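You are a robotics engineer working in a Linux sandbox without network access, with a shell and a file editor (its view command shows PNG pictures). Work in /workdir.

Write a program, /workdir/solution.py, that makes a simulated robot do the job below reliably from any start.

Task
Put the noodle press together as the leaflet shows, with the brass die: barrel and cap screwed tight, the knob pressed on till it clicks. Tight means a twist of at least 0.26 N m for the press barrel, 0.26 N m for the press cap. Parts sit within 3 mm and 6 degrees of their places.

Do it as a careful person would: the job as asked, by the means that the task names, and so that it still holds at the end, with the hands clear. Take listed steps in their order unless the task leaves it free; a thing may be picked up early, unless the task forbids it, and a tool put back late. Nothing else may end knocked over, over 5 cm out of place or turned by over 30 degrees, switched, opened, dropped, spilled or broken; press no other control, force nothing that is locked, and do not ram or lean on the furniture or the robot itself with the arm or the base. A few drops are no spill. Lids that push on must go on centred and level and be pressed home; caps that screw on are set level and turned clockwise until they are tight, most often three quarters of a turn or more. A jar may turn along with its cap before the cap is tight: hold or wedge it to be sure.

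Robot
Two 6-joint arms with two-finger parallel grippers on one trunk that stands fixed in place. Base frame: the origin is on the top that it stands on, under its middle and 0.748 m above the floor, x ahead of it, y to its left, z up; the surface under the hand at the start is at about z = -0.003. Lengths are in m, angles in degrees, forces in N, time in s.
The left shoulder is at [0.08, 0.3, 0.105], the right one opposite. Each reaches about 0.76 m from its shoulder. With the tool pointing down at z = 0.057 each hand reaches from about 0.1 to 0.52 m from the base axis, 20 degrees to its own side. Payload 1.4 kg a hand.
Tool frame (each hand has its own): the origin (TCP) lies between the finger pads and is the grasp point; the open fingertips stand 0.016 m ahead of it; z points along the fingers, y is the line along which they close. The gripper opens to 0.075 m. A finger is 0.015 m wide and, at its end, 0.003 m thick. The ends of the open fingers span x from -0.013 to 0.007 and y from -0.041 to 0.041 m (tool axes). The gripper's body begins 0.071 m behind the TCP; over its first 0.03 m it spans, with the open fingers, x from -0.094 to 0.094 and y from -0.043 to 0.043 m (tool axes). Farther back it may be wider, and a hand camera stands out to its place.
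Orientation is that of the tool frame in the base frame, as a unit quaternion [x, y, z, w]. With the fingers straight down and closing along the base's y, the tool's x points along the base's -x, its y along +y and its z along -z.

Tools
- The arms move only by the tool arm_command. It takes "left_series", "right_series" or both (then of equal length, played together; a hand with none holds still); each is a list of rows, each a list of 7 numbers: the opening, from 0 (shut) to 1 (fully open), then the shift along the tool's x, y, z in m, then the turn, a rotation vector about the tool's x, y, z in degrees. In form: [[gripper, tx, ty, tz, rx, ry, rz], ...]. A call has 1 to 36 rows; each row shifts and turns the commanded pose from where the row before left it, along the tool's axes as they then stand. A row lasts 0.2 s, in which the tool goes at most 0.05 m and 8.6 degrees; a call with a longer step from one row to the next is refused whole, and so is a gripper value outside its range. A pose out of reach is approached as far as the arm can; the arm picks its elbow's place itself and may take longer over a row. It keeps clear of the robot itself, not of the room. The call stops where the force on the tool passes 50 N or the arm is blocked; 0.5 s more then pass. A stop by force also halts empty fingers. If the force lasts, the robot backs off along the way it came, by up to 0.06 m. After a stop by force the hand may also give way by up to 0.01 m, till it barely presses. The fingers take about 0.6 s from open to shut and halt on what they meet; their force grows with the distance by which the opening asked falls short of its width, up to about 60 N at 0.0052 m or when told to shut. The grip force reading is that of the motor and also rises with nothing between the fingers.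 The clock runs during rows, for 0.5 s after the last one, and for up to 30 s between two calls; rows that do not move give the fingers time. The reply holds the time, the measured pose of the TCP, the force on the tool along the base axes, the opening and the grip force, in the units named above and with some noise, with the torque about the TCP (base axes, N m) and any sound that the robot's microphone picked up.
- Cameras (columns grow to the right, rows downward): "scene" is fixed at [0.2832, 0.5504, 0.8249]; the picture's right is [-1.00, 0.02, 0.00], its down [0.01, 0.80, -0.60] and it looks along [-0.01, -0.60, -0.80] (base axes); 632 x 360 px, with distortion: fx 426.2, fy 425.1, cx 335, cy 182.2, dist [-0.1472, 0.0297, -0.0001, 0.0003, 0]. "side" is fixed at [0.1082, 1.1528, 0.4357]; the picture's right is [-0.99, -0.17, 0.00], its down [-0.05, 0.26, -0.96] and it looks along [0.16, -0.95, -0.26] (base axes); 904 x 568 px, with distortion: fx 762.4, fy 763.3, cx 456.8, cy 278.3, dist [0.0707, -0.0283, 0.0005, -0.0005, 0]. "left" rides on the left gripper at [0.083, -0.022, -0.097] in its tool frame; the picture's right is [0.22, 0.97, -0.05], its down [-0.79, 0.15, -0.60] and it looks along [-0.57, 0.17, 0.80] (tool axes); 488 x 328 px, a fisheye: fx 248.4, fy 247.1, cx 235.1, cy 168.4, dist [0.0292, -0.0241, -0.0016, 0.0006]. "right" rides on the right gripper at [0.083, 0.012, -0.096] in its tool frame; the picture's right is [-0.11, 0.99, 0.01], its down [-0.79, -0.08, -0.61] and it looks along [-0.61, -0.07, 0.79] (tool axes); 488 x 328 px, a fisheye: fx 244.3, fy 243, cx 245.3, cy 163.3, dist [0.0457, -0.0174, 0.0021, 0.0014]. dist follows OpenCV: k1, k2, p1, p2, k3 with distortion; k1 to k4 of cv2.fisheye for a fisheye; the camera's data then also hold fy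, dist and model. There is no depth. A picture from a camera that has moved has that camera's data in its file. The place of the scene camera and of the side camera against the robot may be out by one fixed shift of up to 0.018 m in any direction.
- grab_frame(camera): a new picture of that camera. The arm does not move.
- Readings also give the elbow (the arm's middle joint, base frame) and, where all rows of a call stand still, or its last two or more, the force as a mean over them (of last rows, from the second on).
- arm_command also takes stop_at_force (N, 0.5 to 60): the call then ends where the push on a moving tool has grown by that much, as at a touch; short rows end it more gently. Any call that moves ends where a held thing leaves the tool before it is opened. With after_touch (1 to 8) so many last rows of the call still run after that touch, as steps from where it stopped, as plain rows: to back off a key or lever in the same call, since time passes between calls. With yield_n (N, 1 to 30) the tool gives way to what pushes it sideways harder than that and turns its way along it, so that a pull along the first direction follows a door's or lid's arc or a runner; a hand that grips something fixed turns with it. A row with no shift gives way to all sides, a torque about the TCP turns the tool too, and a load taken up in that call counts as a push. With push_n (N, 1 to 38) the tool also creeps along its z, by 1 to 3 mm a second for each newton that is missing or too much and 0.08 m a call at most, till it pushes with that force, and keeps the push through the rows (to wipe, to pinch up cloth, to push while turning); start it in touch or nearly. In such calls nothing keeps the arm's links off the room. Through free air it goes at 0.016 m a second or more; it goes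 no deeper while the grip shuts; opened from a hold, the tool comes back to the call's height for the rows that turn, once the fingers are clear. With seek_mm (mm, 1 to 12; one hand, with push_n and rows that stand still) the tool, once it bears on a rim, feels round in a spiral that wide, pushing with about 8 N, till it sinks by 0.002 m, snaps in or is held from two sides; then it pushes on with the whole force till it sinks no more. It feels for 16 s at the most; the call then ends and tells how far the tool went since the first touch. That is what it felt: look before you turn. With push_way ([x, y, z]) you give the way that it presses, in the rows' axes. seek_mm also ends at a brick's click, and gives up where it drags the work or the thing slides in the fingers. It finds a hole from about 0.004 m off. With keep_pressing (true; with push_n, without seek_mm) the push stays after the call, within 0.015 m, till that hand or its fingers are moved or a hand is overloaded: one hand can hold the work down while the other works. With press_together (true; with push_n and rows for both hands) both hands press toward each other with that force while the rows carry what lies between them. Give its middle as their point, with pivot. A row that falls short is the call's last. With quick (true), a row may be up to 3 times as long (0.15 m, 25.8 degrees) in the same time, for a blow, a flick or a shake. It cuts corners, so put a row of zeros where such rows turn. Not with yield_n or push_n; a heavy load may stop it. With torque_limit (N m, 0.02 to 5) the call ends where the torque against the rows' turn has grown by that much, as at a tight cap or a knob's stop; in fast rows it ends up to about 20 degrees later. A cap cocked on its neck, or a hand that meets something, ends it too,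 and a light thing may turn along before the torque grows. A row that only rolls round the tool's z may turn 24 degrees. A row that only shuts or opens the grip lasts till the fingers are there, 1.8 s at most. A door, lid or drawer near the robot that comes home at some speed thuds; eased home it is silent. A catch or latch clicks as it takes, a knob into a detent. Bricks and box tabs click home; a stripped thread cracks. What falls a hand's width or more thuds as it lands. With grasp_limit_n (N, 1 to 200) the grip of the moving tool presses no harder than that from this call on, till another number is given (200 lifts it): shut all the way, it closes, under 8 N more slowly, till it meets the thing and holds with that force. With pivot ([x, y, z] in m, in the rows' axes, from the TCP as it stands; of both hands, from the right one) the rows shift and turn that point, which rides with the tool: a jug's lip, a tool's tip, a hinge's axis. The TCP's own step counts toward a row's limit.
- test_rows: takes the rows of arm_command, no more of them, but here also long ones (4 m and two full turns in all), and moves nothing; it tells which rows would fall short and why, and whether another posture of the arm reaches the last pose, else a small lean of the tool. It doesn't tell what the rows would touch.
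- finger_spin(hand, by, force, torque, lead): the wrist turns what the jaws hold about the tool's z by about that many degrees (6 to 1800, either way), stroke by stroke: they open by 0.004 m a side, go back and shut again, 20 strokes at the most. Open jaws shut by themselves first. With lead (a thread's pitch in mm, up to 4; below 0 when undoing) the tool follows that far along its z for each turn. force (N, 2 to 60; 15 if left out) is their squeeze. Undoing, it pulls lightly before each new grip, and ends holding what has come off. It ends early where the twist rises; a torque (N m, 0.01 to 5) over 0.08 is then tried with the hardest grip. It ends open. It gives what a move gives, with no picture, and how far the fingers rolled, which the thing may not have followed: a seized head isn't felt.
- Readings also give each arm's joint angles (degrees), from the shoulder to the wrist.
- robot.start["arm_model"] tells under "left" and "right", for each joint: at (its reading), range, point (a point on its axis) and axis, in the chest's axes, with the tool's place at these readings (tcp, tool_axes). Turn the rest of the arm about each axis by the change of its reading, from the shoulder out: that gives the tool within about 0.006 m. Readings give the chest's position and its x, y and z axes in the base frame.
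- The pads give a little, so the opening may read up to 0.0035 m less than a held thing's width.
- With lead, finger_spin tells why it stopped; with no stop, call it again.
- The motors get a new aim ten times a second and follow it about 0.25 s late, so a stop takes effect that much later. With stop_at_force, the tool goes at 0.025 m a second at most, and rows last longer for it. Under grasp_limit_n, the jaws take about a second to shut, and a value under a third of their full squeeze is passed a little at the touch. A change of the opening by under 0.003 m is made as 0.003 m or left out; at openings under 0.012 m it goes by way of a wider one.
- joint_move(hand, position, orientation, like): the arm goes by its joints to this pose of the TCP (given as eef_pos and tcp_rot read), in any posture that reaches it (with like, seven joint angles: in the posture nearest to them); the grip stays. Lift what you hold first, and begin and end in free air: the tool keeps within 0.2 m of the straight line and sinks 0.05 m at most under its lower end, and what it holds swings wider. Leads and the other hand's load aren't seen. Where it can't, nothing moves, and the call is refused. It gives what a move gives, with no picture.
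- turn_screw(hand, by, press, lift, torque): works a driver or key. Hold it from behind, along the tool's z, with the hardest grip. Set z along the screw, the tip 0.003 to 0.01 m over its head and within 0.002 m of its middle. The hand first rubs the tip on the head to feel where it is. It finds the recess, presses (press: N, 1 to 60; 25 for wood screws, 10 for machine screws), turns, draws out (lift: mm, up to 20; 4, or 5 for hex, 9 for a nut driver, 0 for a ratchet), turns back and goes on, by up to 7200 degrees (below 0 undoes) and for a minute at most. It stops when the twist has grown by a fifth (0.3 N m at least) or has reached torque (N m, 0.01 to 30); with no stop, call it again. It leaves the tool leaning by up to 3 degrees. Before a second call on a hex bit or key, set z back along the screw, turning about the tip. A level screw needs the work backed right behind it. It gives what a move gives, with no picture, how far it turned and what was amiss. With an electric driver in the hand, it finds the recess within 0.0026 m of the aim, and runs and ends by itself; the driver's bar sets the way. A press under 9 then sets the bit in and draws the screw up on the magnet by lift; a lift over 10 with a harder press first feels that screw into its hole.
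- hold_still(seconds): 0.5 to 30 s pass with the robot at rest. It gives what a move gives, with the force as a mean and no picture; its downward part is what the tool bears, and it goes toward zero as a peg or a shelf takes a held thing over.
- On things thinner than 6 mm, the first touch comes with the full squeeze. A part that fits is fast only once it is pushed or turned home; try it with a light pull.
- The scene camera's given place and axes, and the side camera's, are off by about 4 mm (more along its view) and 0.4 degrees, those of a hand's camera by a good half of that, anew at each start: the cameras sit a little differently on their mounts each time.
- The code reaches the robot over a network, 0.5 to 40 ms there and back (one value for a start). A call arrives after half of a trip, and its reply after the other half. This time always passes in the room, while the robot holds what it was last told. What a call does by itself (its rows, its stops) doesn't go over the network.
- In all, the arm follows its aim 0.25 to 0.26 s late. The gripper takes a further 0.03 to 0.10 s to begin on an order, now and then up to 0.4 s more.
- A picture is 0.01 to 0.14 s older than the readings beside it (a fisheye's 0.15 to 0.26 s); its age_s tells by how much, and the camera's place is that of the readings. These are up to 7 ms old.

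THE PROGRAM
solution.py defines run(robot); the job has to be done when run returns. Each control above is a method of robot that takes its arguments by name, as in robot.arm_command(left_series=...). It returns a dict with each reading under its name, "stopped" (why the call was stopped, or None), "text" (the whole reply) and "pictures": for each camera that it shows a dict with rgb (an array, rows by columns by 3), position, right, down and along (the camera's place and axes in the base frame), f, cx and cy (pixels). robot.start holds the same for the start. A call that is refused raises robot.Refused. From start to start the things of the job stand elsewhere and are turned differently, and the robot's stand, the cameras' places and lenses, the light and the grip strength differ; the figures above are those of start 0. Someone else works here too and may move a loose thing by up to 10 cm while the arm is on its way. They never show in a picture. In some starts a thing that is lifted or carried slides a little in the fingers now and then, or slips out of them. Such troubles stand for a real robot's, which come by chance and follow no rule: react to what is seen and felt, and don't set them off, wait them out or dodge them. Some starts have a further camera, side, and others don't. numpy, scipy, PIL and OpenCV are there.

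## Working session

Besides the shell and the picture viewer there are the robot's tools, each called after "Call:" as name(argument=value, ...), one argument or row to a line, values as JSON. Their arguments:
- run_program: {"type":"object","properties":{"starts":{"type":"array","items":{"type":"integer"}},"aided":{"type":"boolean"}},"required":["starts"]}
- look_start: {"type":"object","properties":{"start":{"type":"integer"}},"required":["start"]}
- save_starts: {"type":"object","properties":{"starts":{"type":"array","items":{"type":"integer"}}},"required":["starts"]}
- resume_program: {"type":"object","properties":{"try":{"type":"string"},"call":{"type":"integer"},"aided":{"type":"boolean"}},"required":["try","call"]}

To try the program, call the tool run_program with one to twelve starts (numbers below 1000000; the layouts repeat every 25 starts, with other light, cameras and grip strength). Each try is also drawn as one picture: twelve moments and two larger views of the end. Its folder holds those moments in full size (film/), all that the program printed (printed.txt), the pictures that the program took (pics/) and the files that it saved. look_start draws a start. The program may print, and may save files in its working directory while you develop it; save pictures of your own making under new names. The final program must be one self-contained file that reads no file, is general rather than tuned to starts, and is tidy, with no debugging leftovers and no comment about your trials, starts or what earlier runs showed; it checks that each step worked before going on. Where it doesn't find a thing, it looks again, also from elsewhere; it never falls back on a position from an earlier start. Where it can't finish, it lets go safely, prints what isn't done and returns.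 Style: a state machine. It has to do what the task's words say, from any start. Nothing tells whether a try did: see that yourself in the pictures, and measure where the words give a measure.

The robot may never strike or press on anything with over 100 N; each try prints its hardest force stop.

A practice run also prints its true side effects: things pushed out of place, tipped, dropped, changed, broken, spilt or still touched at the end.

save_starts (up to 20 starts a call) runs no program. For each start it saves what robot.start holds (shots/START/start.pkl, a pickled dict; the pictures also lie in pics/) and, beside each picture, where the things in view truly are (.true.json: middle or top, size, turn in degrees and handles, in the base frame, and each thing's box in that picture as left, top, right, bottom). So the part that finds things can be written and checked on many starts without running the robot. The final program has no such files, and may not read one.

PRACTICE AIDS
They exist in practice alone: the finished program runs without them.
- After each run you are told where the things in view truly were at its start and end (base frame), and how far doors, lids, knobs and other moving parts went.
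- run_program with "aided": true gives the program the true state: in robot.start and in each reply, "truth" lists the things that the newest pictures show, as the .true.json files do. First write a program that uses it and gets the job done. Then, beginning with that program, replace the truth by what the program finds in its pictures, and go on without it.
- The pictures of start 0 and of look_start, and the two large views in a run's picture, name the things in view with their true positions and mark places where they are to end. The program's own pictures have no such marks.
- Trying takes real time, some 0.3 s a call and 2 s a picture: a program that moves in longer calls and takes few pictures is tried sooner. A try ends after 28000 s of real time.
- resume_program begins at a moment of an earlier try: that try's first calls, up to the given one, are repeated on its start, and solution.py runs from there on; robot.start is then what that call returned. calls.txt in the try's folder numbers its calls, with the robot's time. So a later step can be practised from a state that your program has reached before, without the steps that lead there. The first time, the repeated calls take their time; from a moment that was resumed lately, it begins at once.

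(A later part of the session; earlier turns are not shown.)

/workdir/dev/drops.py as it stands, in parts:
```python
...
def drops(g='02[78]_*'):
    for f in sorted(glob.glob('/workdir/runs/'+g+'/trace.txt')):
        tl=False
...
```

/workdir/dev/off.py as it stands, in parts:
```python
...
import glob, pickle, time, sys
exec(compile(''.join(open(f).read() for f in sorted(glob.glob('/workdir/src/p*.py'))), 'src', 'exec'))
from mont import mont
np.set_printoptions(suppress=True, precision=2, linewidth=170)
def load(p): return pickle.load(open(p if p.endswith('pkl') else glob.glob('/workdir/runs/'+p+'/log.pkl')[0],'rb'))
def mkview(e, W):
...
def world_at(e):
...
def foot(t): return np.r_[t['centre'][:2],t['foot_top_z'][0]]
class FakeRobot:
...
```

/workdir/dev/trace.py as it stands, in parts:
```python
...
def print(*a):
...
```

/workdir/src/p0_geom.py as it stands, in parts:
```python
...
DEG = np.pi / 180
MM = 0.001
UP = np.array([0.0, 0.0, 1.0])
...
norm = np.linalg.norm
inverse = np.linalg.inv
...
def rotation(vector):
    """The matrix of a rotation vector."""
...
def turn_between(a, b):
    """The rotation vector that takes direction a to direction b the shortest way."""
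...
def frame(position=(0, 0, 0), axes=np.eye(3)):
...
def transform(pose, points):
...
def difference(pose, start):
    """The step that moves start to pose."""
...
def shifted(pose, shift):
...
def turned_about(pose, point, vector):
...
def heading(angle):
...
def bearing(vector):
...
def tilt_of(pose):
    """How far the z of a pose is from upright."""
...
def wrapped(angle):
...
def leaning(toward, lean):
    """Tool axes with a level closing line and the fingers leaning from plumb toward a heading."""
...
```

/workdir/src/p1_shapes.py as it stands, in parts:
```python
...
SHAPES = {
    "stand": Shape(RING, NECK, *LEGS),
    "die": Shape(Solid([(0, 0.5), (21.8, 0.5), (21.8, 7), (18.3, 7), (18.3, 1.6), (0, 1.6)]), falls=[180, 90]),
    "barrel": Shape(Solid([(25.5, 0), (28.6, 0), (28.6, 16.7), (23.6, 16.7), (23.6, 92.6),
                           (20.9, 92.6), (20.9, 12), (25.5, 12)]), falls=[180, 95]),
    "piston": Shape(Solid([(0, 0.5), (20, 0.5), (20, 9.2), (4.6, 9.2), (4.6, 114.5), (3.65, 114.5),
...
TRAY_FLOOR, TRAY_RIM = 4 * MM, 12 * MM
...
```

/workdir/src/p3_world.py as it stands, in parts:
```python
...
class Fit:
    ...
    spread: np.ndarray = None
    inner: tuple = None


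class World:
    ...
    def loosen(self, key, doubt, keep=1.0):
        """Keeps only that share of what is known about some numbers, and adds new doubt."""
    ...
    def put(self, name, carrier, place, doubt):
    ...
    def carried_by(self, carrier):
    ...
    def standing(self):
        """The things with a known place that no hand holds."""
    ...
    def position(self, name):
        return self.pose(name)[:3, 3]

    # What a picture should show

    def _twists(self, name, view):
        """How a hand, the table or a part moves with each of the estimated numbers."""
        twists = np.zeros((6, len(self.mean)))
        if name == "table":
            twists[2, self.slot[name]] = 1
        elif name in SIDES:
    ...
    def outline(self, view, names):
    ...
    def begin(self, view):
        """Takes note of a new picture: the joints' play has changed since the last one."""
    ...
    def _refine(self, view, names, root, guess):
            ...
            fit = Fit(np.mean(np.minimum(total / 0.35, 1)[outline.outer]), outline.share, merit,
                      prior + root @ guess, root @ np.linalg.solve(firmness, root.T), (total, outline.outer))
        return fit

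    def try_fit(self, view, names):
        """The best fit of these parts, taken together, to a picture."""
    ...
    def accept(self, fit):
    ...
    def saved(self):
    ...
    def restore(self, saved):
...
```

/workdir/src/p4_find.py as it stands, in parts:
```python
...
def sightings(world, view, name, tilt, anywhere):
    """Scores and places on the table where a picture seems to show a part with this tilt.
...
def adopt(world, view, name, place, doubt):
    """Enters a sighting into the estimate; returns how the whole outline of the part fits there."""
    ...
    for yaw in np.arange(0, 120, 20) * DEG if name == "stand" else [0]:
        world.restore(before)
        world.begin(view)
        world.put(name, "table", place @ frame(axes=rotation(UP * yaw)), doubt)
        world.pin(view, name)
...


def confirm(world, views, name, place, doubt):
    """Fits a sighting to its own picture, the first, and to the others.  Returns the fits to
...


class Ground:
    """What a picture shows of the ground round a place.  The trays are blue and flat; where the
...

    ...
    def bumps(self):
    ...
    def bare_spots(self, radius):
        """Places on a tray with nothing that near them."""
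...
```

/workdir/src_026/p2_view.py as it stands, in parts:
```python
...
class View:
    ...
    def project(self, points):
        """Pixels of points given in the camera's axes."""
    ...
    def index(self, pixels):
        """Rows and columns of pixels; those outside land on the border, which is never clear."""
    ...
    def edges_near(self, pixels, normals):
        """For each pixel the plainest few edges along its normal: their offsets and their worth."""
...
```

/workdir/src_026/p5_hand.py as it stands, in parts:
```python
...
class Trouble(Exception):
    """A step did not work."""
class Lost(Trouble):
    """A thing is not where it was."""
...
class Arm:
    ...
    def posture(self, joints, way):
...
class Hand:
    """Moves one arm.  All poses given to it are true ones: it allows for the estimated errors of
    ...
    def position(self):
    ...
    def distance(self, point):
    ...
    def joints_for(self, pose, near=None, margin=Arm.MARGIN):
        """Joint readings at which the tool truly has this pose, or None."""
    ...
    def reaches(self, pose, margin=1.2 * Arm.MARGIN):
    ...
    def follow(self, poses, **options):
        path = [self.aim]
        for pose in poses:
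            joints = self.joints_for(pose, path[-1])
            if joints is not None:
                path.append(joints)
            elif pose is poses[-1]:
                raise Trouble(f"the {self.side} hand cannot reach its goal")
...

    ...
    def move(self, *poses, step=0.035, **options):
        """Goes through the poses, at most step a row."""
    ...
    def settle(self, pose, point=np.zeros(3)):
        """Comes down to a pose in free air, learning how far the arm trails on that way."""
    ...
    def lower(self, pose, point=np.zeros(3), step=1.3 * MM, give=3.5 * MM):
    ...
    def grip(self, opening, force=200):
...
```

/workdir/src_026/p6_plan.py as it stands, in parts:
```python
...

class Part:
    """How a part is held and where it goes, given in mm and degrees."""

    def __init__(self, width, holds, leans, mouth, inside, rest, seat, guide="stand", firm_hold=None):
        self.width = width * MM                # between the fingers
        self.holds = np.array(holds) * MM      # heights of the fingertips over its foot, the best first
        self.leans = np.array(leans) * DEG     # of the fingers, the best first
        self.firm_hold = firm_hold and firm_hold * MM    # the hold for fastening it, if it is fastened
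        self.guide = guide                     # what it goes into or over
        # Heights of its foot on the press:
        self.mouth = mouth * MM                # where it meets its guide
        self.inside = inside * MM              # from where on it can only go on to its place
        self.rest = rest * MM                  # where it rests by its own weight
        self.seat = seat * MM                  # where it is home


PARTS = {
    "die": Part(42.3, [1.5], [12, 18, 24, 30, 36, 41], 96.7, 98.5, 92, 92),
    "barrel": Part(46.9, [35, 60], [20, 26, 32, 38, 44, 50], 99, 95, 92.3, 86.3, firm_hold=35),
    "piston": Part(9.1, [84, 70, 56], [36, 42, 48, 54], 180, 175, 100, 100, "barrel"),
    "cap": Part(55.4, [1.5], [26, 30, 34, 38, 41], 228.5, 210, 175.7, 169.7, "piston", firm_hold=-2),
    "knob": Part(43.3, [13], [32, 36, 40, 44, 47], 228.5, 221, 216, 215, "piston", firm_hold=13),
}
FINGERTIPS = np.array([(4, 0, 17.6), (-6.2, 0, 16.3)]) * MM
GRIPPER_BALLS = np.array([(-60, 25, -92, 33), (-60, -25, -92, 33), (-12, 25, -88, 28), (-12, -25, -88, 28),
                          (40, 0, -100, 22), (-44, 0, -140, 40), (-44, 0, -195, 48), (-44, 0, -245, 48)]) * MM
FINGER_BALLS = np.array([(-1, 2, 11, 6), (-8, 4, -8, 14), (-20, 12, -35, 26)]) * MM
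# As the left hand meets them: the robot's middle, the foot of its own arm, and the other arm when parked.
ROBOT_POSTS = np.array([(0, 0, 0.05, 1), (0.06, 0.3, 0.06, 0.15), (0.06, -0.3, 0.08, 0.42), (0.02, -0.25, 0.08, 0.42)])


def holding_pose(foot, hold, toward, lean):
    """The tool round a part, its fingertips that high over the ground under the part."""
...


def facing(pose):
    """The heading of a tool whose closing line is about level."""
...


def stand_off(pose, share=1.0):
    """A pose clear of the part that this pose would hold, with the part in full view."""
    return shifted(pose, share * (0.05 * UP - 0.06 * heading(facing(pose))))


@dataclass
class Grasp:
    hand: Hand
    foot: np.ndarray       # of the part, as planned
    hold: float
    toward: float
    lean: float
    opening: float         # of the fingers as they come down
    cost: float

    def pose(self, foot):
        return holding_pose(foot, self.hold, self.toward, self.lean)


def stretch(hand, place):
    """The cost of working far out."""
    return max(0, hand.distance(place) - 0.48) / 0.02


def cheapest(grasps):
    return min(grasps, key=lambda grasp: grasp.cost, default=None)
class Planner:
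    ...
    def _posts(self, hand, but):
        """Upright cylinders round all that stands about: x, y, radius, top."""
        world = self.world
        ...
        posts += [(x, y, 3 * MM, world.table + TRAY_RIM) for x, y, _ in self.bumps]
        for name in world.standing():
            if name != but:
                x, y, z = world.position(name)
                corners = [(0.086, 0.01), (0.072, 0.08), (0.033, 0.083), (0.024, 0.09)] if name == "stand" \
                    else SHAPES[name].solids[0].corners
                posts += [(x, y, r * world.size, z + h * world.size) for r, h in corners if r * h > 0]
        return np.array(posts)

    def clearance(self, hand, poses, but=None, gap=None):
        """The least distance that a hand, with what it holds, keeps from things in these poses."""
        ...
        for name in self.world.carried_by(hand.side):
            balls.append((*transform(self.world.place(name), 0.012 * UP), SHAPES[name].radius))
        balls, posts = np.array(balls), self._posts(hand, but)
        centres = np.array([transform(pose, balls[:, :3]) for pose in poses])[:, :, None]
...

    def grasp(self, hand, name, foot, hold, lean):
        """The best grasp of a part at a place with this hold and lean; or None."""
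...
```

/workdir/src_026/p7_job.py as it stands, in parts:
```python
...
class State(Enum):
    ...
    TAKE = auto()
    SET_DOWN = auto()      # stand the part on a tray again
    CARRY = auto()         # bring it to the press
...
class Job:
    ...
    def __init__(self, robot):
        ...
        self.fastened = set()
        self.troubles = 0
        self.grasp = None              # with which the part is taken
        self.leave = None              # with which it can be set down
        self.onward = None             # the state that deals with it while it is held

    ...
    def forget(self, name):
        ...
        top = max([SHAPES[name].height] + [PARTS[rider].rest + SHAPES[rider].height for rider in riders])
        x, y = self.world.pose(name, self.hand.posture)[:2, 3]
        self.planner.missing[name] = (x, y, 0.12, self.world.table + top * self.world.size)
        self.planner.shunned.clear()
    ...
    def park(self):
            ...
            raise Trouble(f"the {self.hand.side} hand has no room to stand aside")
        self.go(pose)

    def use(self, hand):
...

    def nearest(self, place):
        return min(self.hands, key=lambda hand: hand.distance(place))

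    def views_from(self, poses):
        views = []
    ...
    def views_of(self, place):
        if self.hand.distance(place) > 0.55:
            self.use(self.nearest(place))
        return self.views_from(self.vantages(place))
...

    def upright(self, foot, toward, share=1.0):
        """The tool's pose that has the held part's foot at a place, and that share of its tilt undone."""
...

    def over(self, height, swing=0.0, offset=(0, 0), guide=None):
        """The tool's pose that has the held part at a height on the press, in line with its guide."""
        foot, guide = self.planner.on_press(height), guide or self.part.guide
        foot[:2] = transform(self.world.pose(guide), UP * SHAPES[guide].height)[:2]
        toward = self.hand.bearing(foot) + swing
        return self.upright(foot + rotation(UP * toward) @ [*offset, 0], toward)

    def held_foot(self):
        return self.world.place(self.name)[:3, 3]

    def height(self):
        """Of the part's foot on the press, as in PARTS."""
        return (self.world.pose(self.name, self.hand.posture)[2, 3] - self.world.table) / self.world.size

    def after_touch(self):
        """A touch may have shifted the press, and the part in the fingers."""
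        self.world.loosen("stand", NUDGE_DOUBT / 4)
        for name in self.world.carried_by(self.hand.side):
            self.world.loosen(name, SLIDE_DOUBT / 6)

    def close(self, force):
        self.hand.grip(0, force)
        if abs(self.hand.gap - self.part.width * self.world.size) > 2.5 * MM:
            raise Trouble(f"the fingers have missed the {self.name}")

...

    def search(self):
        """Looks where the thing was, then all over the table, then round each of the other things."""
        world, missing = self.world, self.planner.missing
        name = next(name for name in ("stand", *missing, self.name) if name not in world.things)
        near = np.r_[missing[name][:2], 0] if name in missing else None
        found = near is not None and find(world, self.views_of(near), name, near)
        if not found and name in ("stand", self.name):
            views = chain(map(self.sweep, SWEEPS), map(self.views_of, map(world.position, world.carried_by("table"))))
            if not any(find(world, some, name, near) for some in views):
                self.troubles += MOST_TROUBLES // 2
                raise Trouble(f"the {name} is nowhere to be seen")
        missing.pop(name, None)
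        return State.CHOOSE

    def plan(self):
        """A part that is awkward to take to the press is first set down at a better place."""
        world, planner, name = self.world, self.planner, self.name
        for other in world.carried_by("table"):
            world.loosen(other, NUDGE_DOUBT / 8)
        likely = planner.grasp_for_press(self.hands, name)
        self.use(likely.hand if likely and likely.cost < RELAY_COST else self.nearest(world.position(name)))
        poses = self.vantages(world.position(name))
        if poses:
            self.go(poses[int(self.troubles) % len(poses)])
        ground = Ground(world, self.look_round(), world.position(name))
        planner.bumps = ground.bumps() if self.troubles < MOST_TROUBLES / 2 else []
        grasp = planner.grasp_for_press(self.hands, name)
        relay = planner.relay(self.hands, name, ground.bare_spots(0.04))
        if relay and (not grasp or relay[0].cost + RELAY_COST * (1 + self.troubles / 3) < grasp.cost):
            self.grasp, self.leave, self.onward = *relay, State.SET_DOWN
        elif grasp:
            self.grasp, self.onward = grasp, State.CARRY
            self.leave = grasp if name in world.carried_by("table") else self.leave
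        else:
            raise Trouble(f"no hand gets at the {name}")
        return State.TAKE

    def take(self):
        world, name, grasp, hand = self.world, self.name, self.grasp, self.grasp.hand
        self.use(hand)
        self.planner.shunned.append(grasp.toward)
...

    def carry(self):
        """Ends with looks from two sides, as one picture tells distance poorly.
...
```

```bash
cd /workdir && cat dev/ed.py && cat > /tmp/e1.py <<'E'
import sys; sys.path.insert(0,'/workdir/dev')
from ed import *
import os; os.chdir('/workdir/src')
def rep(f,a,b):
    s=open(f).read(); assert s.count(a)==1,(f,a,s.count(a)); open(f,'w').write(s.replace(a,b))
def span(f,a,b,new):
    s=open(f).read(); assert s.count(a)==1,(f,a,s.count(a)); i=s.index(a); j=s.index(b,i) if b else len(s); open(f,'w').write(s[:i]+new+s[j:])
E
cat > /tmp/e2.py <<'E'
exec(open('/tmp/e1.py').read())
rep('p3_world.py',"    inner: tuple = None\n","")
rep('p3_world.py',", (total, outline.outer))",")")
rep('p3_world.py','''        return self.pose(name)[:3, 3]

''','''        return self.pose(name)[:3, 3]

    def footing(self, name, height=None):
        """The ground under a part's middle, or under its axis at that height; on the press, its foot."""
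        shape, pose = SHAPES[name], self.pose(name)
        ground = self.size * shape.ground(pose[:3, 2], height or shape.height / 2)
        return pose[:3, 3] + ground * (self.things[name].carrier == "table")

''')
span('p4_find.py','def confirm(','class Ground','''def shows_hollow(world, view):
    """From 0 to 1: how plainly the far edge of the die's floor shows.  Its underside has none."""
    pose, camera = world.pose("die"), world.camera(view)
    angles = bearing(-transform(inverse(pose), camera[:3, 3])) + np.linspace(-70, 70, 20) * DEG
    radius, height = SHAPES["die"].corners[-2] * world.size
    pixels = view.project(transform(inverse(camera) @ pose, [radius * heading(a) + height * UP for a in angles]))
    normals = np.gradient(pixels, axis=0)[:, ::-1] * [1, -1]
    offsets, worth = view.edges_near(pixels, normals / norm(normals, axis=1, keepdims=True))
    return (worth * np.exp(-offsets ** 2)).sum(1).mean()


def confirm(world, views, name, place, doubt):
    """Fits a sighting to its own picture, the first, and to the others.  Returns how much speaks
    for it; nought unless most of the pictures that should show it bear it out."""
    merits, hollows, votes = [], [], -0.5
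    for view in views:
        world.begin(view)
        fit = world.try_fit(view, [name]) if merits else adopt(world, view, name, place, doubt)
        if merits and fit.share < 0.5:
            continue
        if fit.quality > 0.65:
            world.accept(fit)
            merits.append(fit.merit)
            hollows.append(shows_hollow(world, view) if name == "die" and place[2, 2] > 0.9 else 1)
        elif not merits:
            break
        votes += 1 if fit.quality > 0.65 else -1
    return sum(merits) * (1 if np.mean(hollows) > 0.13 else 0.5) if votes > 0 else 0


def find(world, views, name, near=None):
    """Looks for a part in the pictures and enters the best find into the estimate; tells if there
    is one.  A part that was lost near some place may have fallen over, or lie on a tray's rim."""
    lost = near is not None
    level = [0.1, 0.1, 0, 0, 0, 8 * DEG] if name == "stand" else [0.1, 0.1, 0.3 * MM, 0, 0, 0]
    askew = [0.1, 0.1, 3 * MM, 6 * DEG, 6 * DEG, 10 * DEG]
    before = world.saved()
    finds = [(0, before)]
    for tilt in [0, *SHAPES[name].falls] if lost else [0]:
        seen = [(score + 0.2 * (lost and norm((place[:3, 3] - near)[:2]) < 0.15), place, view)
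                for view in views for score, place in sightings(world, view, name, tilt, lost or name == "stand")]
        seen = sorted((sighting for sighting in seen if sighting[0] > 0.55), key=lambda sighting: -sighting[0])
        doubts = [askew] if np.sin(tilt) > 0.5 else [level, askew] if lost and name != "stand" else [level]
        for (_, place, view), doubt in product(seen[:5], doubts):
            merit = confirm(world, sorted(views, key=lambda other: other is not view), name, place, doubt)
            finds.append((merit * (1 if doubt is level else 0.92), world.saved()))
            world.restore(before)
    merit, best = max(finds, key=lambda found: found[0])
    world.restore(best)
    return merit > 0


''')
rep('p4_find.py','''        world.restore(before)
        world.begin(view)
        world.put''','''        world.restore(before)
        world.put''')
E
python3 /tmp/e2.py; cd dev; cat > t22.py <<'E'
from off import *
import off
from multiprocessing import Pool
cv2.setNumThreads(1)
H=[]; _sh=off.shows_hollow
def sh2(*a):
    r=_sh(*a); H.append(r); return r
off.shows_hollow=sh2
def work(r):
    d=r[0]; name=d['name']; H.clear()
    L=load(d['run']); W=world_at(L[d['b']-1]); views=[mkview(e,W) for e in L[d['a']:d['b']]]
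    t0=time.time(); ok=find(W,views,name,np.array(d.get('p',[.3,.2,0])))
    return '%s %s %d -> %s %.0fs'%(name,d['run'],d['t']['tilt'],'tilt %.0f d %.0f'%(tilt_of(W.pose(name))/DEG,1e3*norm(W.footing(name)[:2]-d['t']['centre'][:2])) if ok else None,time.time()-t0)+(' hollow %s'%np.percentile(H,[10,50,90]) if H else '')
if __name__=='__main__':
    R=pickle.load(open('/tmp/seen.pkl','rb'))
    with Pool(2) as p: print('\n'.join(sorted(p.map(work,R,1))))
E
time python3 t22.py
```

```text
def sub(f,a,b):
    f='/workdir/'+(f if '/' in f else 'src/'+f); s=open(f).read(); assert s.count(a)==1,(f,a,s.count(a)); open(f,'w').write(s.replace(a,b))
def between(f,a,b,new):
    f='/workdir/'+(f if '/' in f else 'src/'+f); s=open(f).read(); assert s.count(a)==1,(f,a,s.count(a)); i=s.index(a); j=s.index(b,i+1) if b else len(s); open(f,'w').write(s[:i]+new+s[j:])
barrel 027_start0 101 -> tilt 101 d 12 29s
barrel 027_start10 151 -> None 27s
barrel 027_start13 0 -> tilt 0 d 11 17s
barrel 027_start15 98 -> tilt 96 d 14 16s
barrel 027_start18 94 -> tilt 94 d 6 18s
barrel 027_start2 0 -> tilt 0 d 10 22s
barrel 027_start20 0 -> tilt 0 d 6 19s
barrel 027_start6 98 -> tilt 98 d 6 29s
barrel 027_start9 94 -> tilt 94 d 11 30s
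cap 028_start0 180 -> tilt 180 d 11 10s
cap 028_start10 0 -> tilt 0 d 4 16s
cap 028_start13 0 -> tilt 0 d 14 18s
cap 028_start18 180 -> tilt 178 d 6 11s
cap 028_start3 180 -> tilt 180 d 4 6s
cap 028_start6 167 -> tilt 180 d 3 26s
cap 028_start9 0 -> tilt 0 d 7 21s
die 026_start206 180 -> tilt 81 d 389 7s hollow [0.02 0.08 0.11]
die 027_start0 0 -> tilt 0 d 8 22s hollow [0.37 0.48 0.55]
die 027_start10 0 -> tilt 0 d 7 23s hollow [0.06 0.34 0.61]
die 027_start13 168 -> tilt 168 d 13 9s hollow [0.02 0.07 0.09]
die 027_start15 0 -> tilt 0 d 13 10s hollow [0.27 0.44 0.49]
die 027_start18 180 -> tilt 180 d 6 8s hollow [0.05 0.07 0.12]
die 027_start2 0 -> tilt 0 d 7 16s hollow [0.35 0.49 0.66]
die 027_start20 0 -> tilt 0 d 6 17s hollow [0.24 0.51 0.7 ]
die 027_start3 0 -> tilt 0 d 2 9s hollow [0.04 0.54 0.62]
die 027_start6 0 -> tilt 0 d 6 28s hollow [0.33 0.38 0.47]
die 027_start9 0 -> tilt 0 d 9 24s hollow [0.18 0.48 0.68]
knob 028_start0 64 -> tilt 67 d 4 13s
knob 028_start10 66 -> tilt 68 d 2 29s
knob 028_start13 91 -> None 8s
knob 028_start18 180 -> tilt 180 d 7 13s
knob 028_start6 64 -> tilt 14 d 91 28s
knob 028_start9 180 -> tilt 180 d 6 25s
piston 028_start0 0 -> tilt 0 d 7 14s
piston 028_start10 0 -> tilt 0 d 3 11s
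piston 028_start13 100 -> tilt 99 d 15 11s
piston 028_start18 100 -> None 12s
piston 028_start2 42 -> None 10s
piston 028_start3 98 -> tilt 100 d 1 14s
piston 028_start6 98 -> None 14s
piston 028_start9 0 -> tilt 0 d 6 13s
real	5m54.384s
user	11m41.358s
sys	0m0.520s
```

```bash
cd /workdir && cat > /tmp/e3.py <<'E'
exec(open('/tmp/e1.py').read())
rep('p4_find.py','np.mean(hollows) > 0.13','np.mean(hollows) > 0.2')
span('p4_find.py','def find(','class Ground','''def find(world, views, name, near=None):
    """Looks for a part in the pictures and enters it into the estimate; tells if it is found.
    A part that was lost near some place may have fallen over, or lie on a tray's rim: of that,
    the pose that fits best is taken, with some favour for what is near, upright and level."""
    def strayed(place):
        return norm((place[:3, 3] - near)[:2])

    lost = near is not None
    level = [0.1, 0.1, 0, 0, 0, 8 * DEG] if name == "stand" else [0.1, 0.1, 0.3 * MM, 0, 0, 0]
    askew = [0.1, 0.1, 3 * MM, 6 * DEG, 6 * DEG, 10 * DEG]
    before = world.saved()
    finds = [(0, before)]
    for tilt in [0, *SHAPES[name].falls] if lost else [0]:
        seen = [(score + 0.2 * (lost and strayed(place) < 0.15), place, view)
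                for view in views for score, place in sightings(world, view, name, tilt, lost or name == "stand")]
        seen = sorted((sighting for sighting in seen if sighting[0] > 0.55), key=lambda sighting: -sighting[0])
        doubts = [askew] if np.sin(tilt) > 0.5 else [level, askew] if lost and name != "stand" else [level]
        for (_, place, view), doubt in product(seen[:5], doubts):
            merit = confirm(world, sorted(views, key=lambda other: other is not view), name, place, doubt)
            if merit > 0:
                if not lost:
                    return True
                odds = 1 + (strayed(place) / 0.25) ** 2 + 0.08 * (tilt > 0) + 0.08 * (doubt is askew)
                finds.append((merit / odds, world.saved()))
            world.restore(before)
    merit, best = max(finds, key=lambda found: found[0])
    world.restore(best)
    return merit > 0


''')

# ---- hand
rep('p5_hand.py','''        path = [self.aim]
        for pose in poses:
            joints = self.joints_for(pose, path[-1])
            if joints is not None:
                path.append(joints)
''','''        """Goes through the poses, one a row; the joints turn evenly past those out of reach."""
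        path = [self.aim]
        for i, pose in enumerate(poses):
            joints = self.joints_for(pose, path[-1])
            if joints is not None:
                path[-1:] = np.linspace(path[-1], joints, i + 3 - len(path))
''')

# ---- planning
span('p6_plan.py','class Part:','FINGERTIPS = ','''class Part:
    """How a part is held and where it goes, given in mm and degrees."""

    def __init__(self, width, holds, waists, leans, mouth, inside, rest, seat, guide="stand", firm_hold=None):
        self.width = width * MM                # between the fingers
        self.holds = np.array(holds) * MM      # heights of the fingertips over its foot, the best first
        self.waists = np.array(waists) * MM    # heights along its axis at which it can be pinched however it lies
        self.leans = np.array(leans) * DEG     # of the fingers, the best first
        self.firm_hold = firm_hold and firm_hold * MM    # the hold for fastening it, if it is fastened
        self.pinch = np.array([-1, 0, 12 if holds[0] < 5 else 4]) * MM     # where on the pads it sits
        self.depth = min(18 * MM - self.pinch[2], self.width / 2 + 3 * MM)  # of the fingertips under a waist
        self.guide = guide                     # what it goes into or over
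        # Heights of its foot on the press:
        self.mouth = mouth * MM                # where it meets its guide
        self.inside = inside * MM              # from where on it can only go on to its place
        self.rest = rest * MM                  # where it rests by its own weight
        self.seat = seat * MM                  # where it is home

    def holding_pose(self, foot, hold, toward, lean):
        """The tool round the part, its fingertips that high over the ground under the part."""
        axes = leaning(toward, lean)
        return frame(foot - axes @ self.pinch * [1, 1, 0] + (hold - (FINGERTIPS @ axes[2]).min()) * UP, axes)


PARTS = {
    "die": Part(42.3, [1.5], [3.7], [12, 18, 24, 30, 36, 41], 96.7, 98.5, 92, 92),
    "barrel": Part(46.9, [35, 60], [49, 65], [20, 26, 32, 38, 44, 50], 99, 95, 92.3, 86.3, firm_hold=35),
    "piston": Part(9.1, [84, 70, 56], [88, 65, 104, 40], [36, 42, 48, 54], 180, 175, 100, 100, "barrel"),
    "cap": Part(55.4, [1.5], [6.5], [26, 30, 34, 38, 41], 228.5, 210, 175.7, 169.7, "piston", firm_hold=-2),
    "knob": Part(43.3, [13], [26], [32, 36, 40, 44, 47], 228.5, 221, 216, 215, "piston", firm_hold=13),
}
''')
span('p6_plan.py','def holding_pose(foot, hold, toward, lean):','def facing','')
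rep('p6_plan.py','''    return shifted(pose, share * (0.05 * UP - 0.06 * heading(facing(pose))))''',
'''    ahead = heading(facing(pose))
    back = 0.06 * np.clip(1 + 3 * pose[:3, 2] @ ahead, -1, 1)
    return shifted(pose, share * (0.05 * UP - back * ahead))''')
span('p6_plan.py','class Grasp:','def stretch','''class Grasp:
    hand: Hand
    part: Part
    foot: np.ndarray       # the ground under the part, as planned
    hold: float
    toward: float
    lean: float
    opening: float         # of the fingers as they come down
    cost: float
    waist: float = None    # as in Part

    def pose(self, foot):
        return self.part.holding_pose(foot, self.hold, self.toward, self.lean)


''')
span('p6_plan.py','        for name in world.standing():','    def clearance','''        for name in world.standing():
            pose, slim = world.pose(name), PARTS[name].width / 2 + 8 * MM if name == but else 0
            corners = STAND_CORNERS if name == "stand" else SHAPES[name].corners
            for radius, height in corners[corners[:, 0] > slim] * world.size:
                x, y, z = transform(pose, height * UP)
                posts.append((x, y, radius, z + radius * norm(pose[:2, 2])))
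        return np.array(posts)

''')
rep('p6_plan.py','''round all that stands about: x, y, radius, top."""''','''round all that stands about (x, y, radius, top), but for as much of
        one part as goes between the fingers."""''')
rep('p6_plan.py','''# As the left hand meets''','''STAND_CORNERS = np.array([(86, 10), (72, 80), (33, 83), (24, 90)]) * MM
# As the left hand meets''')
rep('p6_plan.py','''            balls.append((*transform(self.world.place(name), 0.012 * UP), SHAPES[name].radius))
''','''            balls += [(*transform(self.world.place(name), height * UP), SHAPES[name].radius)
                      for height in np.arange(12 * MM, SHAPES[name].height + 6 * MM, 35 * MM)]
''')
span('p6_plan.py','    def grasp(self','',"""    def grasp(self, hand, name, foot, hold, lean, best=None, leeway=90):
        \"\"\"The best grasp of a part at a place with this hold and lean; or None.  It heads away
        from the arm's foot, or as given by best, or up to leeway degrees aside of that.\"\"\"
        part, grasps = PARTS[name], []
        opening = part.width * self.world.size + 0.012 if hold < TRAY_RIM else Hand.OPEN
        for swing in sorted(np.arange(-leeway, leeway + 1, 15) * DEG, key=abs):
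            toward = swing + (hand.bearing(foot) if best is None else best)
            pose = part.holding_pose(foot, hold, toward, lean)
            poses = [pose, shifted(pose, 0.03 * UP), stand_off(pose)]
            room = self.clearance(hand, poses, but=name, gap=opening)
            if room > 0 and all(hand.reaches(p, 4 * DEG) for p in poses):
                cramped = max(0, 0.02 - room) / 0.004
                cramped += 5 * sum(abs(wrapped(toward - other)) < 25 * DEG for other in self.shunned)
                cost = cramped + 3 * abs(swing) / (leeway * DEG) + stretch(hand, foot)
                grasps.append(Grasp(hand, part, foot, hold, toward, lean, opening, cost))
                if not cramped:
                    break
        return cheapest(grasps)

    def delivers(self, hand, part, hold, lean):
        \"\"\"Whether a hand that holds a part so can bring it over its place on the press.\"\"\"
        foot = self.on_press(part.mouth + 0.015)
        return hand.reaches(part.holding_pose(foot, hold, hand.bearing(foot), lean - 2 * DEG), 4 * DEG)

    def fallen(self, name):
        return name in self.world.carried_by("table") and tilt_of(self.world.pose(name)) > 6 * DEG

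    def grasp_for_press(self, hands, name):
        \"\"\"The best grasp with which a part goes straight to the press; or None.\"\"\"
        part, grasps = PARTS[name], []
        for hand, (i, hold), (j, lean) in product(hands, enumerate(part.holds), enumerate(part.leans)):
            if not self.fallen(name) and self.delivers(hand, part, hold, lean):
                grasp = self.grasp(hand, name, self.world.footing(name), hold, lean)
                if grasp:
                    grasps.append(replace(grasp, cost=grasp.cost + 2.5 * i + j + stretch(hand, self.on_press(0))))
        return cheapest(grasps)

    def grasp_on_press(self, hand, name):
        \"\"\"The grasp with which a hand works on a part that is on the press.\"\"\"
        part, foot = PARTS[name], self.world.position(name)
        lean = next((lean for lean in part.leans if self.delivers(hand, part, part.holds[0], lean)), part.leans[-1])
        return Grasp(hand, part, foot, part.firm_hold or part.holds[0], hand.bearing(foot), lean, Hand.OPEN, 0.0)

    def _hold_at(self, name, axis, waist):
        \"\"\"The hold that pinches a part at a waist while its axis points that way.\"\"\"
        height = self.world.size * (waist * axis - SHAPES[name].ground(axis, waist))[2]
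        return max(1.5 * MM, height - PARTS[name].depth)

    def _takes(self, hands, name):
        \"\"\"Grasps that close across a part's axis, the best first, each with the part's tilt ahead.\"\"\"
        pose, takes = self.world.pose(name), []
        axis, signs = pose[:3, 2], (1, -1) if self.fallen(name) else (0,)
        for hand, (i, waist), sign, lean in product(hands, enumerate(PARTS[name].waists), signs, RELAY_LEANS):
            across = (bearing(sign * axis), 30) if norm(sign * axis[:2]) > 0.1 else ()
            foot = self.world.footing(name, waist)
            take = self.grasp(hand, name, foot, self._hold_at(name, axis, waist), lean, *across)
            if take:
                cost = take.cost + i + abs(lean - 20 * DEG) / (12 * DEG)
                takes.append((replace(take, waist=waist, cost=cost), sign * tilt_of(pose)))
        return sorted(takes, key=lambda pair: pair[0].cost)

    def _leave(self, hands, name, take, turn, spots):
        \"\"\"The grasp that leaves a part on one of the spots, turned about the closing line; or None.
        A part that still lies is left crosswise to the nearest arm, whose wrist can then tip it up.\"\"\"
        world, before = self.world, self.world.saved()
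        place = inverse(take.pose(take.foot)) @ world.pose(name)
        axis = leaning(0, take.lean + turn) @ place[:3, 2]
        hold, leave = self._hold_at(name, axis, take.waist), None
        world.put(name, take.hand.side, place, np.zeros(6))
        for spot in spots:
            ahead = nearest(hands, spot).bearing(spot)
            ways = [()] if axis[2] > UPRIGHT else [(ahead + 90 * DEG, 15), (ahead - 90 * DEG, 15)]
            leaves = (self.grasp(take.hand, name, spot, hold, take.lean + turn, *way) for way in ways)
            leave = leave or cheapest(filter(None, leaves))
        world.restore(before)
        return leave

    def relay(self, hands, name, spots):
        \"\"\"Grasps for taking a part and for leaving it on one of the spots; or None.  A fallen part
        is turned up as far as a wrist can, and another is brought to the hand nearest to the press.\"\"\"
        if self.fallen(name):
            spots = sorted(spots, key=lambda spot: abs(nearest(hands, spot).distance(spot) - 0.3))
        else:
            foot, taker = self.world.position(name), nearest(hands, self.on_press(0))
            spots = [spot for spot in spots
                     if norm(spot - foot) > 0.04 and taker.distance(spot) < max(0.5, taker.distance(foot) - 0.03)]
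            spots.sort(key=lambda spot: abs(taker.distance(spot) - 0.38))
        spots = [spots[int(share ** 2 * len(spots))] for share in np.arange(0, 1, 0.08) if spots]
        takes = self._takes(hands, name) if spots else []
        for share, (take, tilt) in product((1, 0.93, 0.86, 0), takes):
            turn = share * np.clip(tilt, -MOST_TURN, MOST_TURN)
            leave = abs(take.lean + turn) < 80 * DEG and self._leave(hands, name, take, turn, spots)
            if leave:
                return take, leave
        return None


""")
rep('p6_plan.py','''def cheapest(''','''def nearest(hands, place):
    return min(hands, key=lambda hand: hand.distance(place))


def cheapest(''')
rep('p6_plan.py','''FINGERTIPS = np''','''RELAY_LEANS = np.array([-44, -38, -30, -20, -8, 8, 20, 32, 38, 43]) * DEG
MOST_TURN = 96 * DEG       # of a fallen part in one go
UPRIGHT = 0.65             # the cosine of the tilt up to which a held part is set down on its foot
FINGERTIPS = np''')

# ---- job
s=open('p7_job.py').read()
s=s.replace('''    def nearest(self, place):
        return min(self.hands, key=lambda hand: hand.distance(place))

''','').replace('self.nearest(','nearest(self.hands, ')
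open('p7_job.py','w').write(s)
rep('p7_job.py','''        self.onward = None ''','''        self.grounds = []              # round the part, where it first stood and where it is now
        self.onward = None ''')
rep('p7_job.py','''        self.troubles = 0
        for hand''','''        self.troubles, self.grounds = 0, []
        for hand''')
rep('p7_job.py','''        x, y = self.world.pose(name, self.hand.posture)[:2, 3]
''','''        x, y, _ = transform(self.world.pose(name, self.hand.posture), UP * SHAPES[name].height / 2)
''')
span('p7_job.py','    def upright(self','    def held_foot','''    def over(self, height, swing=0.0, offset=(0, 0), guide=None):
        """The tool's pose that has the held part upright at a height on the press, in line with its guide."""
        foot, guide = self.planner.on_press(height), guide or self.part.guide
        foot[:2] = transform(self.world.pose(guide), UP * SHAPES[guide].height)[:2]
        toward = self.hand.bearing(foot) + swing
        place, axes = self.world.place(self.name), leaning(toward, self.grasp.lean)
        axes = rotation(turn_between(axes @ place[:3, 2], UP)) @ axes
        return frame(foot + rotation(UP * toward) @ [*offset, 0] - axes @ place[:3, 3], axes)

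    def landing(self):
        """The tool's pose that has the held part on its spot; upright, if it is nearly so."""
        leave, place = self.leave, self.world.place(self.name)
        planned = leave.pose(leave.foot)
        axis = (planned @ place)[:3, 2]
        for share in (1, 0.7, 0.4, 0) if axis[2] > UPRIGHT else (0,):
            pose = turned_about(planned, planned[:3, 3], share * turn_between(axis, UP))
            held = pose @ place
            ground = held[:3, 3] + self.world.size * SHAPES[self.name].ground(held[:3, 2], 0)
            pose = shifted(pose, (leave.foot - ground) * UP)
            if self.hand.reaches(shifted(pose, 0.02 * UP)) and self.planner.clearance(self.hand, [pose]) > 0:
                break
        return pose

''')
span('p7_job.py','    def search(self','    def carry(self','''    def search(self):
        """Looks where the thing was, then all over the table, then round each of the other things."""
        world, missing = self.world, self.planner.missing
        name = next(name for name in ("stand", *missing, self.name) if name not in world.things)
        near = np.r_[missing[name][:2], 0] if name in missing else None
        found = near is not None and find(world, self.views_of(near), name, near)
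        if not found and name in ("stand", self.name):
            views = chain(map(self.sweep, SWEEPS), map(self.views_of, map(world.position, world.carried_by("table"))))
            found = any(find(world, some, name, near) for some in views)
            if not found:
                self.troubles += MOST_TROUBLES // 2
                if near is None or name == "stand" or norm((near - world.position("stand"))[:2]) > 0.03:
                    raise Trouble(f"the {name} is nowhere to be seen")
                world.put(name, "stand", frame(UP * self.part.rest), SEATED_DOUBT)
        missing.pop(name, None)
        if found and near is not None and norm((world.footing(name) - near)[:2]) > 0.11:
            raise Lost(name, "has strayed far and needs a closer look")
        return State.CHOOSE

    def plan(self):
        """A part that has fallen over, or is awkward to take to the press, is first set down anew."""
        world, planner, name = self.world, self.planner, self.name
        for other in world.carried_by("table"):
            world.loosen(other, NUDGE_DOUBT / 8)
        likely = planner.grasp_for_press(self.hands, name)
        self.use(likely.hand if likely and likely.cost < RELAY_COST else nearest(self.hands, world.footing(name)))
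        poses = self.vantages(world.footing(name))
        if poses:
            self.go(poses[int(self.troubles) % len(poses)])
        self.grounds[1:] = [Ground(world, self.look_round(), world.footing(name))]
        grounds = self.grounds if planner.fallen(name) else self.grounds[-1:]
        planner.bumps = [bump for ground in grounds for bump in ground.bumps() if self.troubles < MOST_TROUBLES / 2]
        grasp, relay = planner.grasp_for_press(self.hands, name), None
        saving = grasp.cost - RELAY_COST * (1 + self.troubles / 3) if grasp else np.inf
        if saving > 0:
            relay = planner.relay(self.hands, name, [spot for ground in grounds for spot in ground.bare_spots(0.04)])
        if relay and relay[0].cost < saving:
            self.grasp, self.leave, self.onward = *relay, State.SET_DOWN
        elif grasp:
            self.grasp, self.onward = grasp, State.CARRY
            self.leave = grasp if name in world.carried_by("table") else self.leave
        else:
            raise Trouble(f"no hand gets at the {name}")
        return State.TAKE

    def take(self):
        world, name, grasp, hand = self.world, self.name, self.grasp, self.grasp.hand

        def aim():
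            return grasp.pose(world.footing(name, grasp.waist))

        self.use(hand)
        self.planner.shunned.append(grasp.toward)
        self.go(stand_off(aim()))
        self.look_round()
        hand.move(stand_off(aim(), 0.6), step=0.015, rest=2)
        self.look_round()
        hand.grip(grasp.opening)
        hand.settle(shifted(aim(), 0.011 * UP))
        self.look_round()
        if hand.lower(aim(), step=1.6 * MM) and hand.position[2] > aim()[2, 3] + 4 * MM:
            raise Trouble(f"the fingers meet something beside the {name}")
        self.close(30)
        self.planner.shunned.clear()
        place = inverse(hand.pose) @ world.pose(name)
        axes, waist = rotation([0, np.arctan2(place[0, 2], place[2, 2]), 0]), (grasp.waist or 0) * UP
        world.put(name, hand.side, frame(transform(place, waist) * [1, 0, 1] - axes @ waist, axes), SLIDE_DOUBT / 3)
        hand.move(shifted(hand.pose, 0.025 * UP), step=0.01, rest=2)
        self.look()
        return State.CHOOSE

    def set_down(self):
        """A part is turned high up.  The last of the way is by touch, as it may hang lower than it
        seems.  Unless it is left on its foot, it has to be looked for."""
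        world, hand, name, spot = self.world, self.hand, self.name, self.leave.foot
        if norm(difference(self.landing(), hand.pose)[3:]) > 75 * DEG:
            self.views_from([self.planner.vantage(hand, spot, hand.bearing(spot), 20 * DEG)], step=0.02)
        if norm(difference(shifted(self.landing(), 0.025 * UP), hand.pose) * np.repeat([1, 0.2], 3)) > 0.04:
            self.views_from([shifted(self.landing(), 0.05 * UP)], step=0.015)
            hand.settle(shifted(self.landing(), 0.02 * UP), self.held_foot())
        hand.lower(shifted(self.landing(), -0.01 * UP), self.held_foot(), step=2 * MM)
        pose = world.pose(name, hand.posture)
        if tilt_of(pose) < 6 * DEG:
            world.put(name, "table", frame([*pose[:2, 3], spot[2] - world.table]), [3 * MM, 3 * MM, 0.3 * MM, 0, 0, 0])
        else:
            self.forget(name)
        self.let_go(self.leave.opening)
        self.step_back()
        self.troubles += 0.5
        return State.CHOOSE

''')
rep('p7_job.py','''    def views_from(self, poses):''','''    def views_from(self, poses, **options):''')
rep('p7_job.py','''                self.go(pose)
                views.append''','''                self.go(pose, **options)
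                views.append''')
rep('p7_job.py','# stand the part on a tray again','# put it on a tray again, upright or nearer to that')
E
python3 /tmp/e3.py && ./build.sh dev/log.py dev/trace.py && grep -n "upright(\|holding_pose" src/*.py
```

```text
src/p6_plan.py:21:    def holding_pose(self, foot, hold, toward, lean):
src/p6_plan.py:71:        return self.part.holding_pose(foot, self.hold, self.toward, self.lean)
src/p6_plan.py:170:            pose = part.holding_pose(foot, hold, toward, lean)
src/p6_plan.py:185:        return hand.reaches(part.holding_pose(foot, hold, hand.bearing(foot), lean - 2 * DEG), 4 * DEG)
```

```bash
cd /workdir/dev && cat > t23.py <<'E'
"""kinematic dry run of righting"""
from off import *
import off
from multiprocessing import Pool
cv2.setNumThreads(1)
def case(k):
    rng=np.random.default_rng(k); run=sorted(glob.glob('/workdir/runs/026_*'))[k%10]
    name=list(PARTS)[(k//10)%5]; tr=open(run+'/trace.txt').read()
    import re
    m=re.search(r"== PLAN \['%s'\].*?pic(\d+)"%name,tr,re.S)
    if not m: return None
    L=load(run+'/log.pkl'); e=L[int(m[1])]; W=world_at(e); v=mkview(e,W)
    J=Job(FakeRobot()); J.robot.Refused=KeyError; J.world=J.planner.world=W
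    for h in J.hands: h.world=W
    J.todo=list(PARTS)[list(PARTS).index(name):]; P=J.planner; sh=SHAPES[name]
    g=Ground(W,v,W.position(name)); home=W.position(name)
    def drop(c,tilt,yaw):
        R=rotation(UP*yaw)@rotation([0,tilt,0]); W.put(name,'table',frame(np.r_[c[:2],TRAY_FLOOR]-W.size*sh.ground(R[:,2],sh.height/2),R),np.zeros(6))
    while True:
        c=home+rng.normal(0,.06,3)+[.03,0,0]
        if all(norm((c-W.position(o))[:2])>SHAPES[o].radius+sh.height/2+sh.radius for o in W.carried_by('table') if o!=name): break
    tilt=rng.choice(sh.falls); drop(c,tilt,rng.uniform(0,7))
    st=dict(clear=1,low=1,skip=0,jump=0)
    def drive(h,path,load=None,rest=1):
        for j in path:
            st['jump']=max(st['jump'],np.abs(j-h.aim).max()/DEG); h.aim=j; h.posture=h.arm.posture(j,h.way)
            st['clear']=min(st['clear'],P.clearance(h,[h.pose],but=name))
            if W.carried_by(h.side) and len(path)>4:
                q=W.pose(name,h.posture); st['low']=min(st['low'],q[2,3]+W.size*sh.ground(q[:3,2],0)[2]-W.table-TRAY_FLOOR)
    jf=Hand.joints_for
    def fol(h,poses,**k):
        st['skip']=max(st['skip'],sum(not h.reaches(p,2.5*DEG) for p in poses)); return FOL(h,poses,**k)
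    def grip(h,o,f=0): h.opening=o; h.gap=o or J.part.width*W.size
    Hand._drive=drive; Hand.grip=grip; Hand.follow=fol
    Hand.lower=lambda h,p,*a,**k: h.move(shifted(p,.01*UP*bool(W.carried_by(h.side))),step=.1)
    Job.look=Job.look_round=lambda s:None; off.Ground=lambda *a:g
    def forget(n):
        q=W.pose(name,J.hand.posture); t=tilt_of(q); st['rel']=t/DEG
        drop(transform(q,UP*sh.height/2),0 if t<30*DEG else min(sh.falls,key=lambda f:abs(f-t)),bearing(q[:3,2])+rng.normal(0,.1))
    J.forget=forget
    h=J.hand=nearest(J.hands,c); out='%2d %s r=%.2f t=%.0f sw=%.0f: '%(k,name,h.distance(c),tilt/DEG,wrapped(bearing(W.pose(name)[:3,2])-h.bearing(c))/DEG)
    for h in J.hands: h.aim=h.joints_for(frame(h.arm.foot+[.2,0,.22],leaning(0,.4))); h.posture=h.arm.posture(h.aim,h.way)
    for it in range(4):
        t0=time.time(); st.update(clear=1,low=1,skip=0,jump=0,rel=0)
        try:
            J.plan(); dt=time.time()-t0; a,b=J.grasp,J.leave
            out+='[%s %.0f/%.0f>%.0f/%.0f %.0fs'%(a.hand.side[0],wrapped(a.toward-a.hand.bearing(a.foot))/DEG,a.lean/DEG,wrapped(b.toward-a.hand.bearing(b.foot))/DEG,b.lean/DEG,dt)
            J.take(); J.set_down()
            out+=' c%.0f l%.0f s%d j%.0f rel%.0f] '%(st['clear']*1e3,st['low']*1e3,st['skip'],st['jump'],st['rel'])
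        except Trouble as t:
            out+=' !!%s %.0fs'%(t,time.time()-t0); break
        if not P.fallen(name): out+='OK'; break
    off.Ground=G0
    return out
FOL=Hand.follow; G0=Ground
if __name__=='__main__':
    with Pool(2) as p:
        for r in p.imap(case,eval(sys.argv[1])):
            if r: print(r,flush=True)
E
timeout 570 python3 t23.py "range(50)"
```

```text
 0 die r=0.23 t=180 sw=-35: [l -30/43>-105/-53 2s c-0 l44 s17 j11 rel84] [l 76/20>75/20 1s c10 l1000 s10 j9 rel90] [l 82/8>90/8 1s c19 l1000 s0 j8 rel90] [l 95/8>90/8 1s c18 l1000 s0 j7 rel90] 
 1 die r=0.29 t=90 sw=66: [l 96/-44>-15/46 1s c-7 l45 s13 j7 rel0] OK
 2 die r=0.25 t=180 sw=-127: [l -30/43>105/-53 2s c1 l44 s13 j10 rel84] [l -67/20>90/20 1s c2 l45 s8 j9 rel90] [l -92/-8>90/-8 1s c10 l45 s0 j8 rel90] [l -86/20>90/20 1s c2 l45 s0 j10 rel90] 
 3 die r=0.47 t=90 sw=34: [l 34/8>-90/8 1s c8 l45 s0 j8 rel90] [l 59/43>90/-47 3s c-9 l45 s0 j11 rel0] OK
 4 die r=0.33 t=90 sw=-147: [l -132/-44>15/46 2s c-8 l43 s2 j7 rel0] OK
 5 die r=0.15 t=90 sw=44: [l 74/-30>-15/47 2s c-13 l42 s0 j7 rel13] OK
 6 die r=0.44 t=90 sw=-36: [l -66/43>75/43 0s c7 l43 s0 j10 rel90] [l -76/43>90/-47 3s c-5 l43 s0 j12 rel0] OK
 7 die r=0.23 t=90 sw=87: [l -63/43>90/-47 1s c-12 l43 s0 j13 rel0] OK
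 8 die r=0.38 t=90 sw=-21: [l -21/20>-90/20 2s c4 l37 s0 j8 rel90] [l -106/-44>0/46 4s c-7 l45 s19 j8 rel0] OK
 9 die r=0.21 t=90 sw=-88: [l 62/43>90/-47 2s c-11 l43 s0 j13 rel0] OK
10 barrel r=0.27 t=95 sw=-157: [l -126/-30>0/65 8s c10 l43 s12 j7 rel0] OK
12 barrel r=0.38 t=180 sw=113: [l 0/43>-105/-53 5s c16 l43 s24 j9 rel84] [l 83/-38>-45/57 7s c7 l45 s8 j6 rel0] OK
13 barrel r=0.56 t=95 sw=29: [l 28/32>90/32 2s c-4 l43 s1 j11 rel95] [l 92/-30>0/65 9s c20 l43 s0 j9 rel0] OK
14 barrel r=0.53 t=180 sw=-116: [l 0/43>-105/-53 5s c-18 l43 s31 j11 rel84] [l 95/-30>30/65 9s c5 l42 s14 j6 rel0] OK
15 barrel r=0.26 t=95 sw=-67: [l -66/20>90/20 7s c0 l45 s0 j9 rel95] [l 92/-30>0/65 9s c8 l43 s8 j8 rel0] OK
16 barrel r=0.44 t=95 sw=-177: [l 3/43>-90/-39 20s c19 l43 s0 j10 rel0] OK
17 barrel r=0.40 t=95 sw=63: [l 93/-30>-30/65 4s c0 l42 s8 j7 rel0] OK
18 barrel r=0.55 t=180 sw=28: [l 0/38>105/-51 6s c11 l42 s39 j13 rel91] [l -100/-20>0/62 3s c13 l44 s21 j10 rel14] OK
19 barrel r=0.36 t=95 sw=101: [l 100/-38>0/57 8s c10 l43 s11 j7 rel0] OK
20 piston r=0.36 t=98 sw=178: [l -110/-20>30/76 13s c3 l44 s17 j7 rel0] OK
22 piston r=0.29 t=98 sw=-106: [r -101/-20>30/76 11s c6 l44 s0 j8 rel0] OK
23 piston r=0.45 t=98 sw=-71: [l -99/-20>30/76 14s c5 l43 s5 j7 rel0] OK
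24 piston r=0.49 t=98 sw=170: [l -113/-20>-30/76 16s c-5 l44 s10 j6 rel0] OK
25 piston r=0.39 t=98 sw=131: [r 128/-20>30/76 9s c-13 l44 s0 j8 rel0] OK
26 piston r=0.41 t=98 sw=-96: [l -93/-20>-30/76 10s c-1 l44 s0 j9 rel0] OK
27 piston r=0.55 t=98 sw=100: [r 118/-30>30/59 7s c-9 l42 s24 j8 rel9] OK
28 piston r=0.36 t=98 sw=-75: [r -70/-20>-15/76 4s c-10 l42 s0 j7 rel0] OK
29 piston r=0.39 t=98 sw=136: [r 118/-20>-30/76 7s c-5 l44 s4 j9 rel0] OK
30 cap r=0.32 t=90 sw=-81: [r 68/43>90/-47 2s c-6 l44 s0 j11 rel0] OK
32 cap r=0.40 t=180 sw=-116: [r -15/38>-105/-58 3s c-8 l43 s13 j8 rel84] [r 94/-44>30/46 3s c-6 l44 s8 j6 rel0] OK
33 cap r=0.38 t=180 sw=-78: [l 0/38>-105/-58 2s c2 l43 s28 j8 rel84] [l 81/20>-90/20 3s c10 l44 s22 j9 rel90] [r -24/43>90/-41 6s c0 l44 s43 j11 rel6] OK
34 cap r=0.26 t=180 sw=150: [r -15/38>-105/-58 2s c-0 l43 s17 j8 rel84] [r -76/43>-90/-47 5s c2 l44 s12 j9 rel0] OK
35 cap r=0.33 t=180 sw=-6: [r -15/38>-105/-58 2s c-19 l43 s22 j8 rel84] [r -75/43>-90/-47 3s c3 l44 s6 j11 rel0] OK
36 cap r=0.28 t=90 sw=-161: [r -131/-38>0/52 2s c-23 l45 s12 j9 rel0] OK
37 cap r=0.37 t=90 sw=107: [r -73/43>-90/-41 5s c3 l43 s0 j11 rel0] OK
38 cap r=0.37 t=180 sw=-69: [r 0/38>-105/-58 2s c-1 l43 s19 j8 rel84] [r -82/43>90/-47 4s c2 l44 s42 j10 rel0] OK
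39 cap r=0.31 t=180 sw=-151: [r -75/38>-105/-58 3s c-20 l44 s14 j11 rel84] [r -73/43>-90/-47 4s c-5 l45 s8 j12 rel0] OK
40 knob r=0.21 t=180 sw=-66: [r 30/38>105/-51 2s c5 l44 s21 j11 rel91] [r 70/43>-90/-47 4s c21 l44 s10 j11 rel0] OK
42 knob r=0.22 t=180 sw=32: [r -45/38>105/-51 3s c7 l44 s14 j12 rel91] [r 83/43>90/-47 4s c28 l43 s14 j11 rel0] OK
43 knob r=0.43 t=180 sw=-167: [l 0/38>-105/-51 3s c7 l44 s29 j8 rel91] [l 95/-38>0/46 5s c-1 l43 s25 j10 rel0] OK
44 knob r=0.37 t=180 sw=107: [r -75/38>-105/-51 4s c4 l44 s20 j7 rel91] [l 15/43>90/-34 9s c14 l44 s19 j8 rel0] OK
45 knob r=0.17 t=65 sw=179: [r -31/20>-90/-45 1s c4 l42 s0 j12 rel0] OK
46 knob r=0.18 t=180 sw=63: [l 45/38>105/-51 3s c3 l45 s21 j13 rel91] [l -82/-38>30/52 4s c8 l44 s34 j6 rel0] OK
47 knob r=0.24 t=180 sw=-1: [r -30/38>105/-51 3s c7 l43 s17 j11 rel91] [r -94/-44>-75/46 5s c2 l44 s9 j5 rel0] OK
48 knob r=0.23 t=180 sw=-33: [r 0/38>-105/-51 3s c5 l44 s21 j8 rel91] [l 14/43>90/-41 7s c-27 l44 s9 j8 rel0] OK
49 knob r=0.24 t=90 sw=-118: [r 64/38>-90/-52 2s c6 l44 s0 j12 rel0] OK
```

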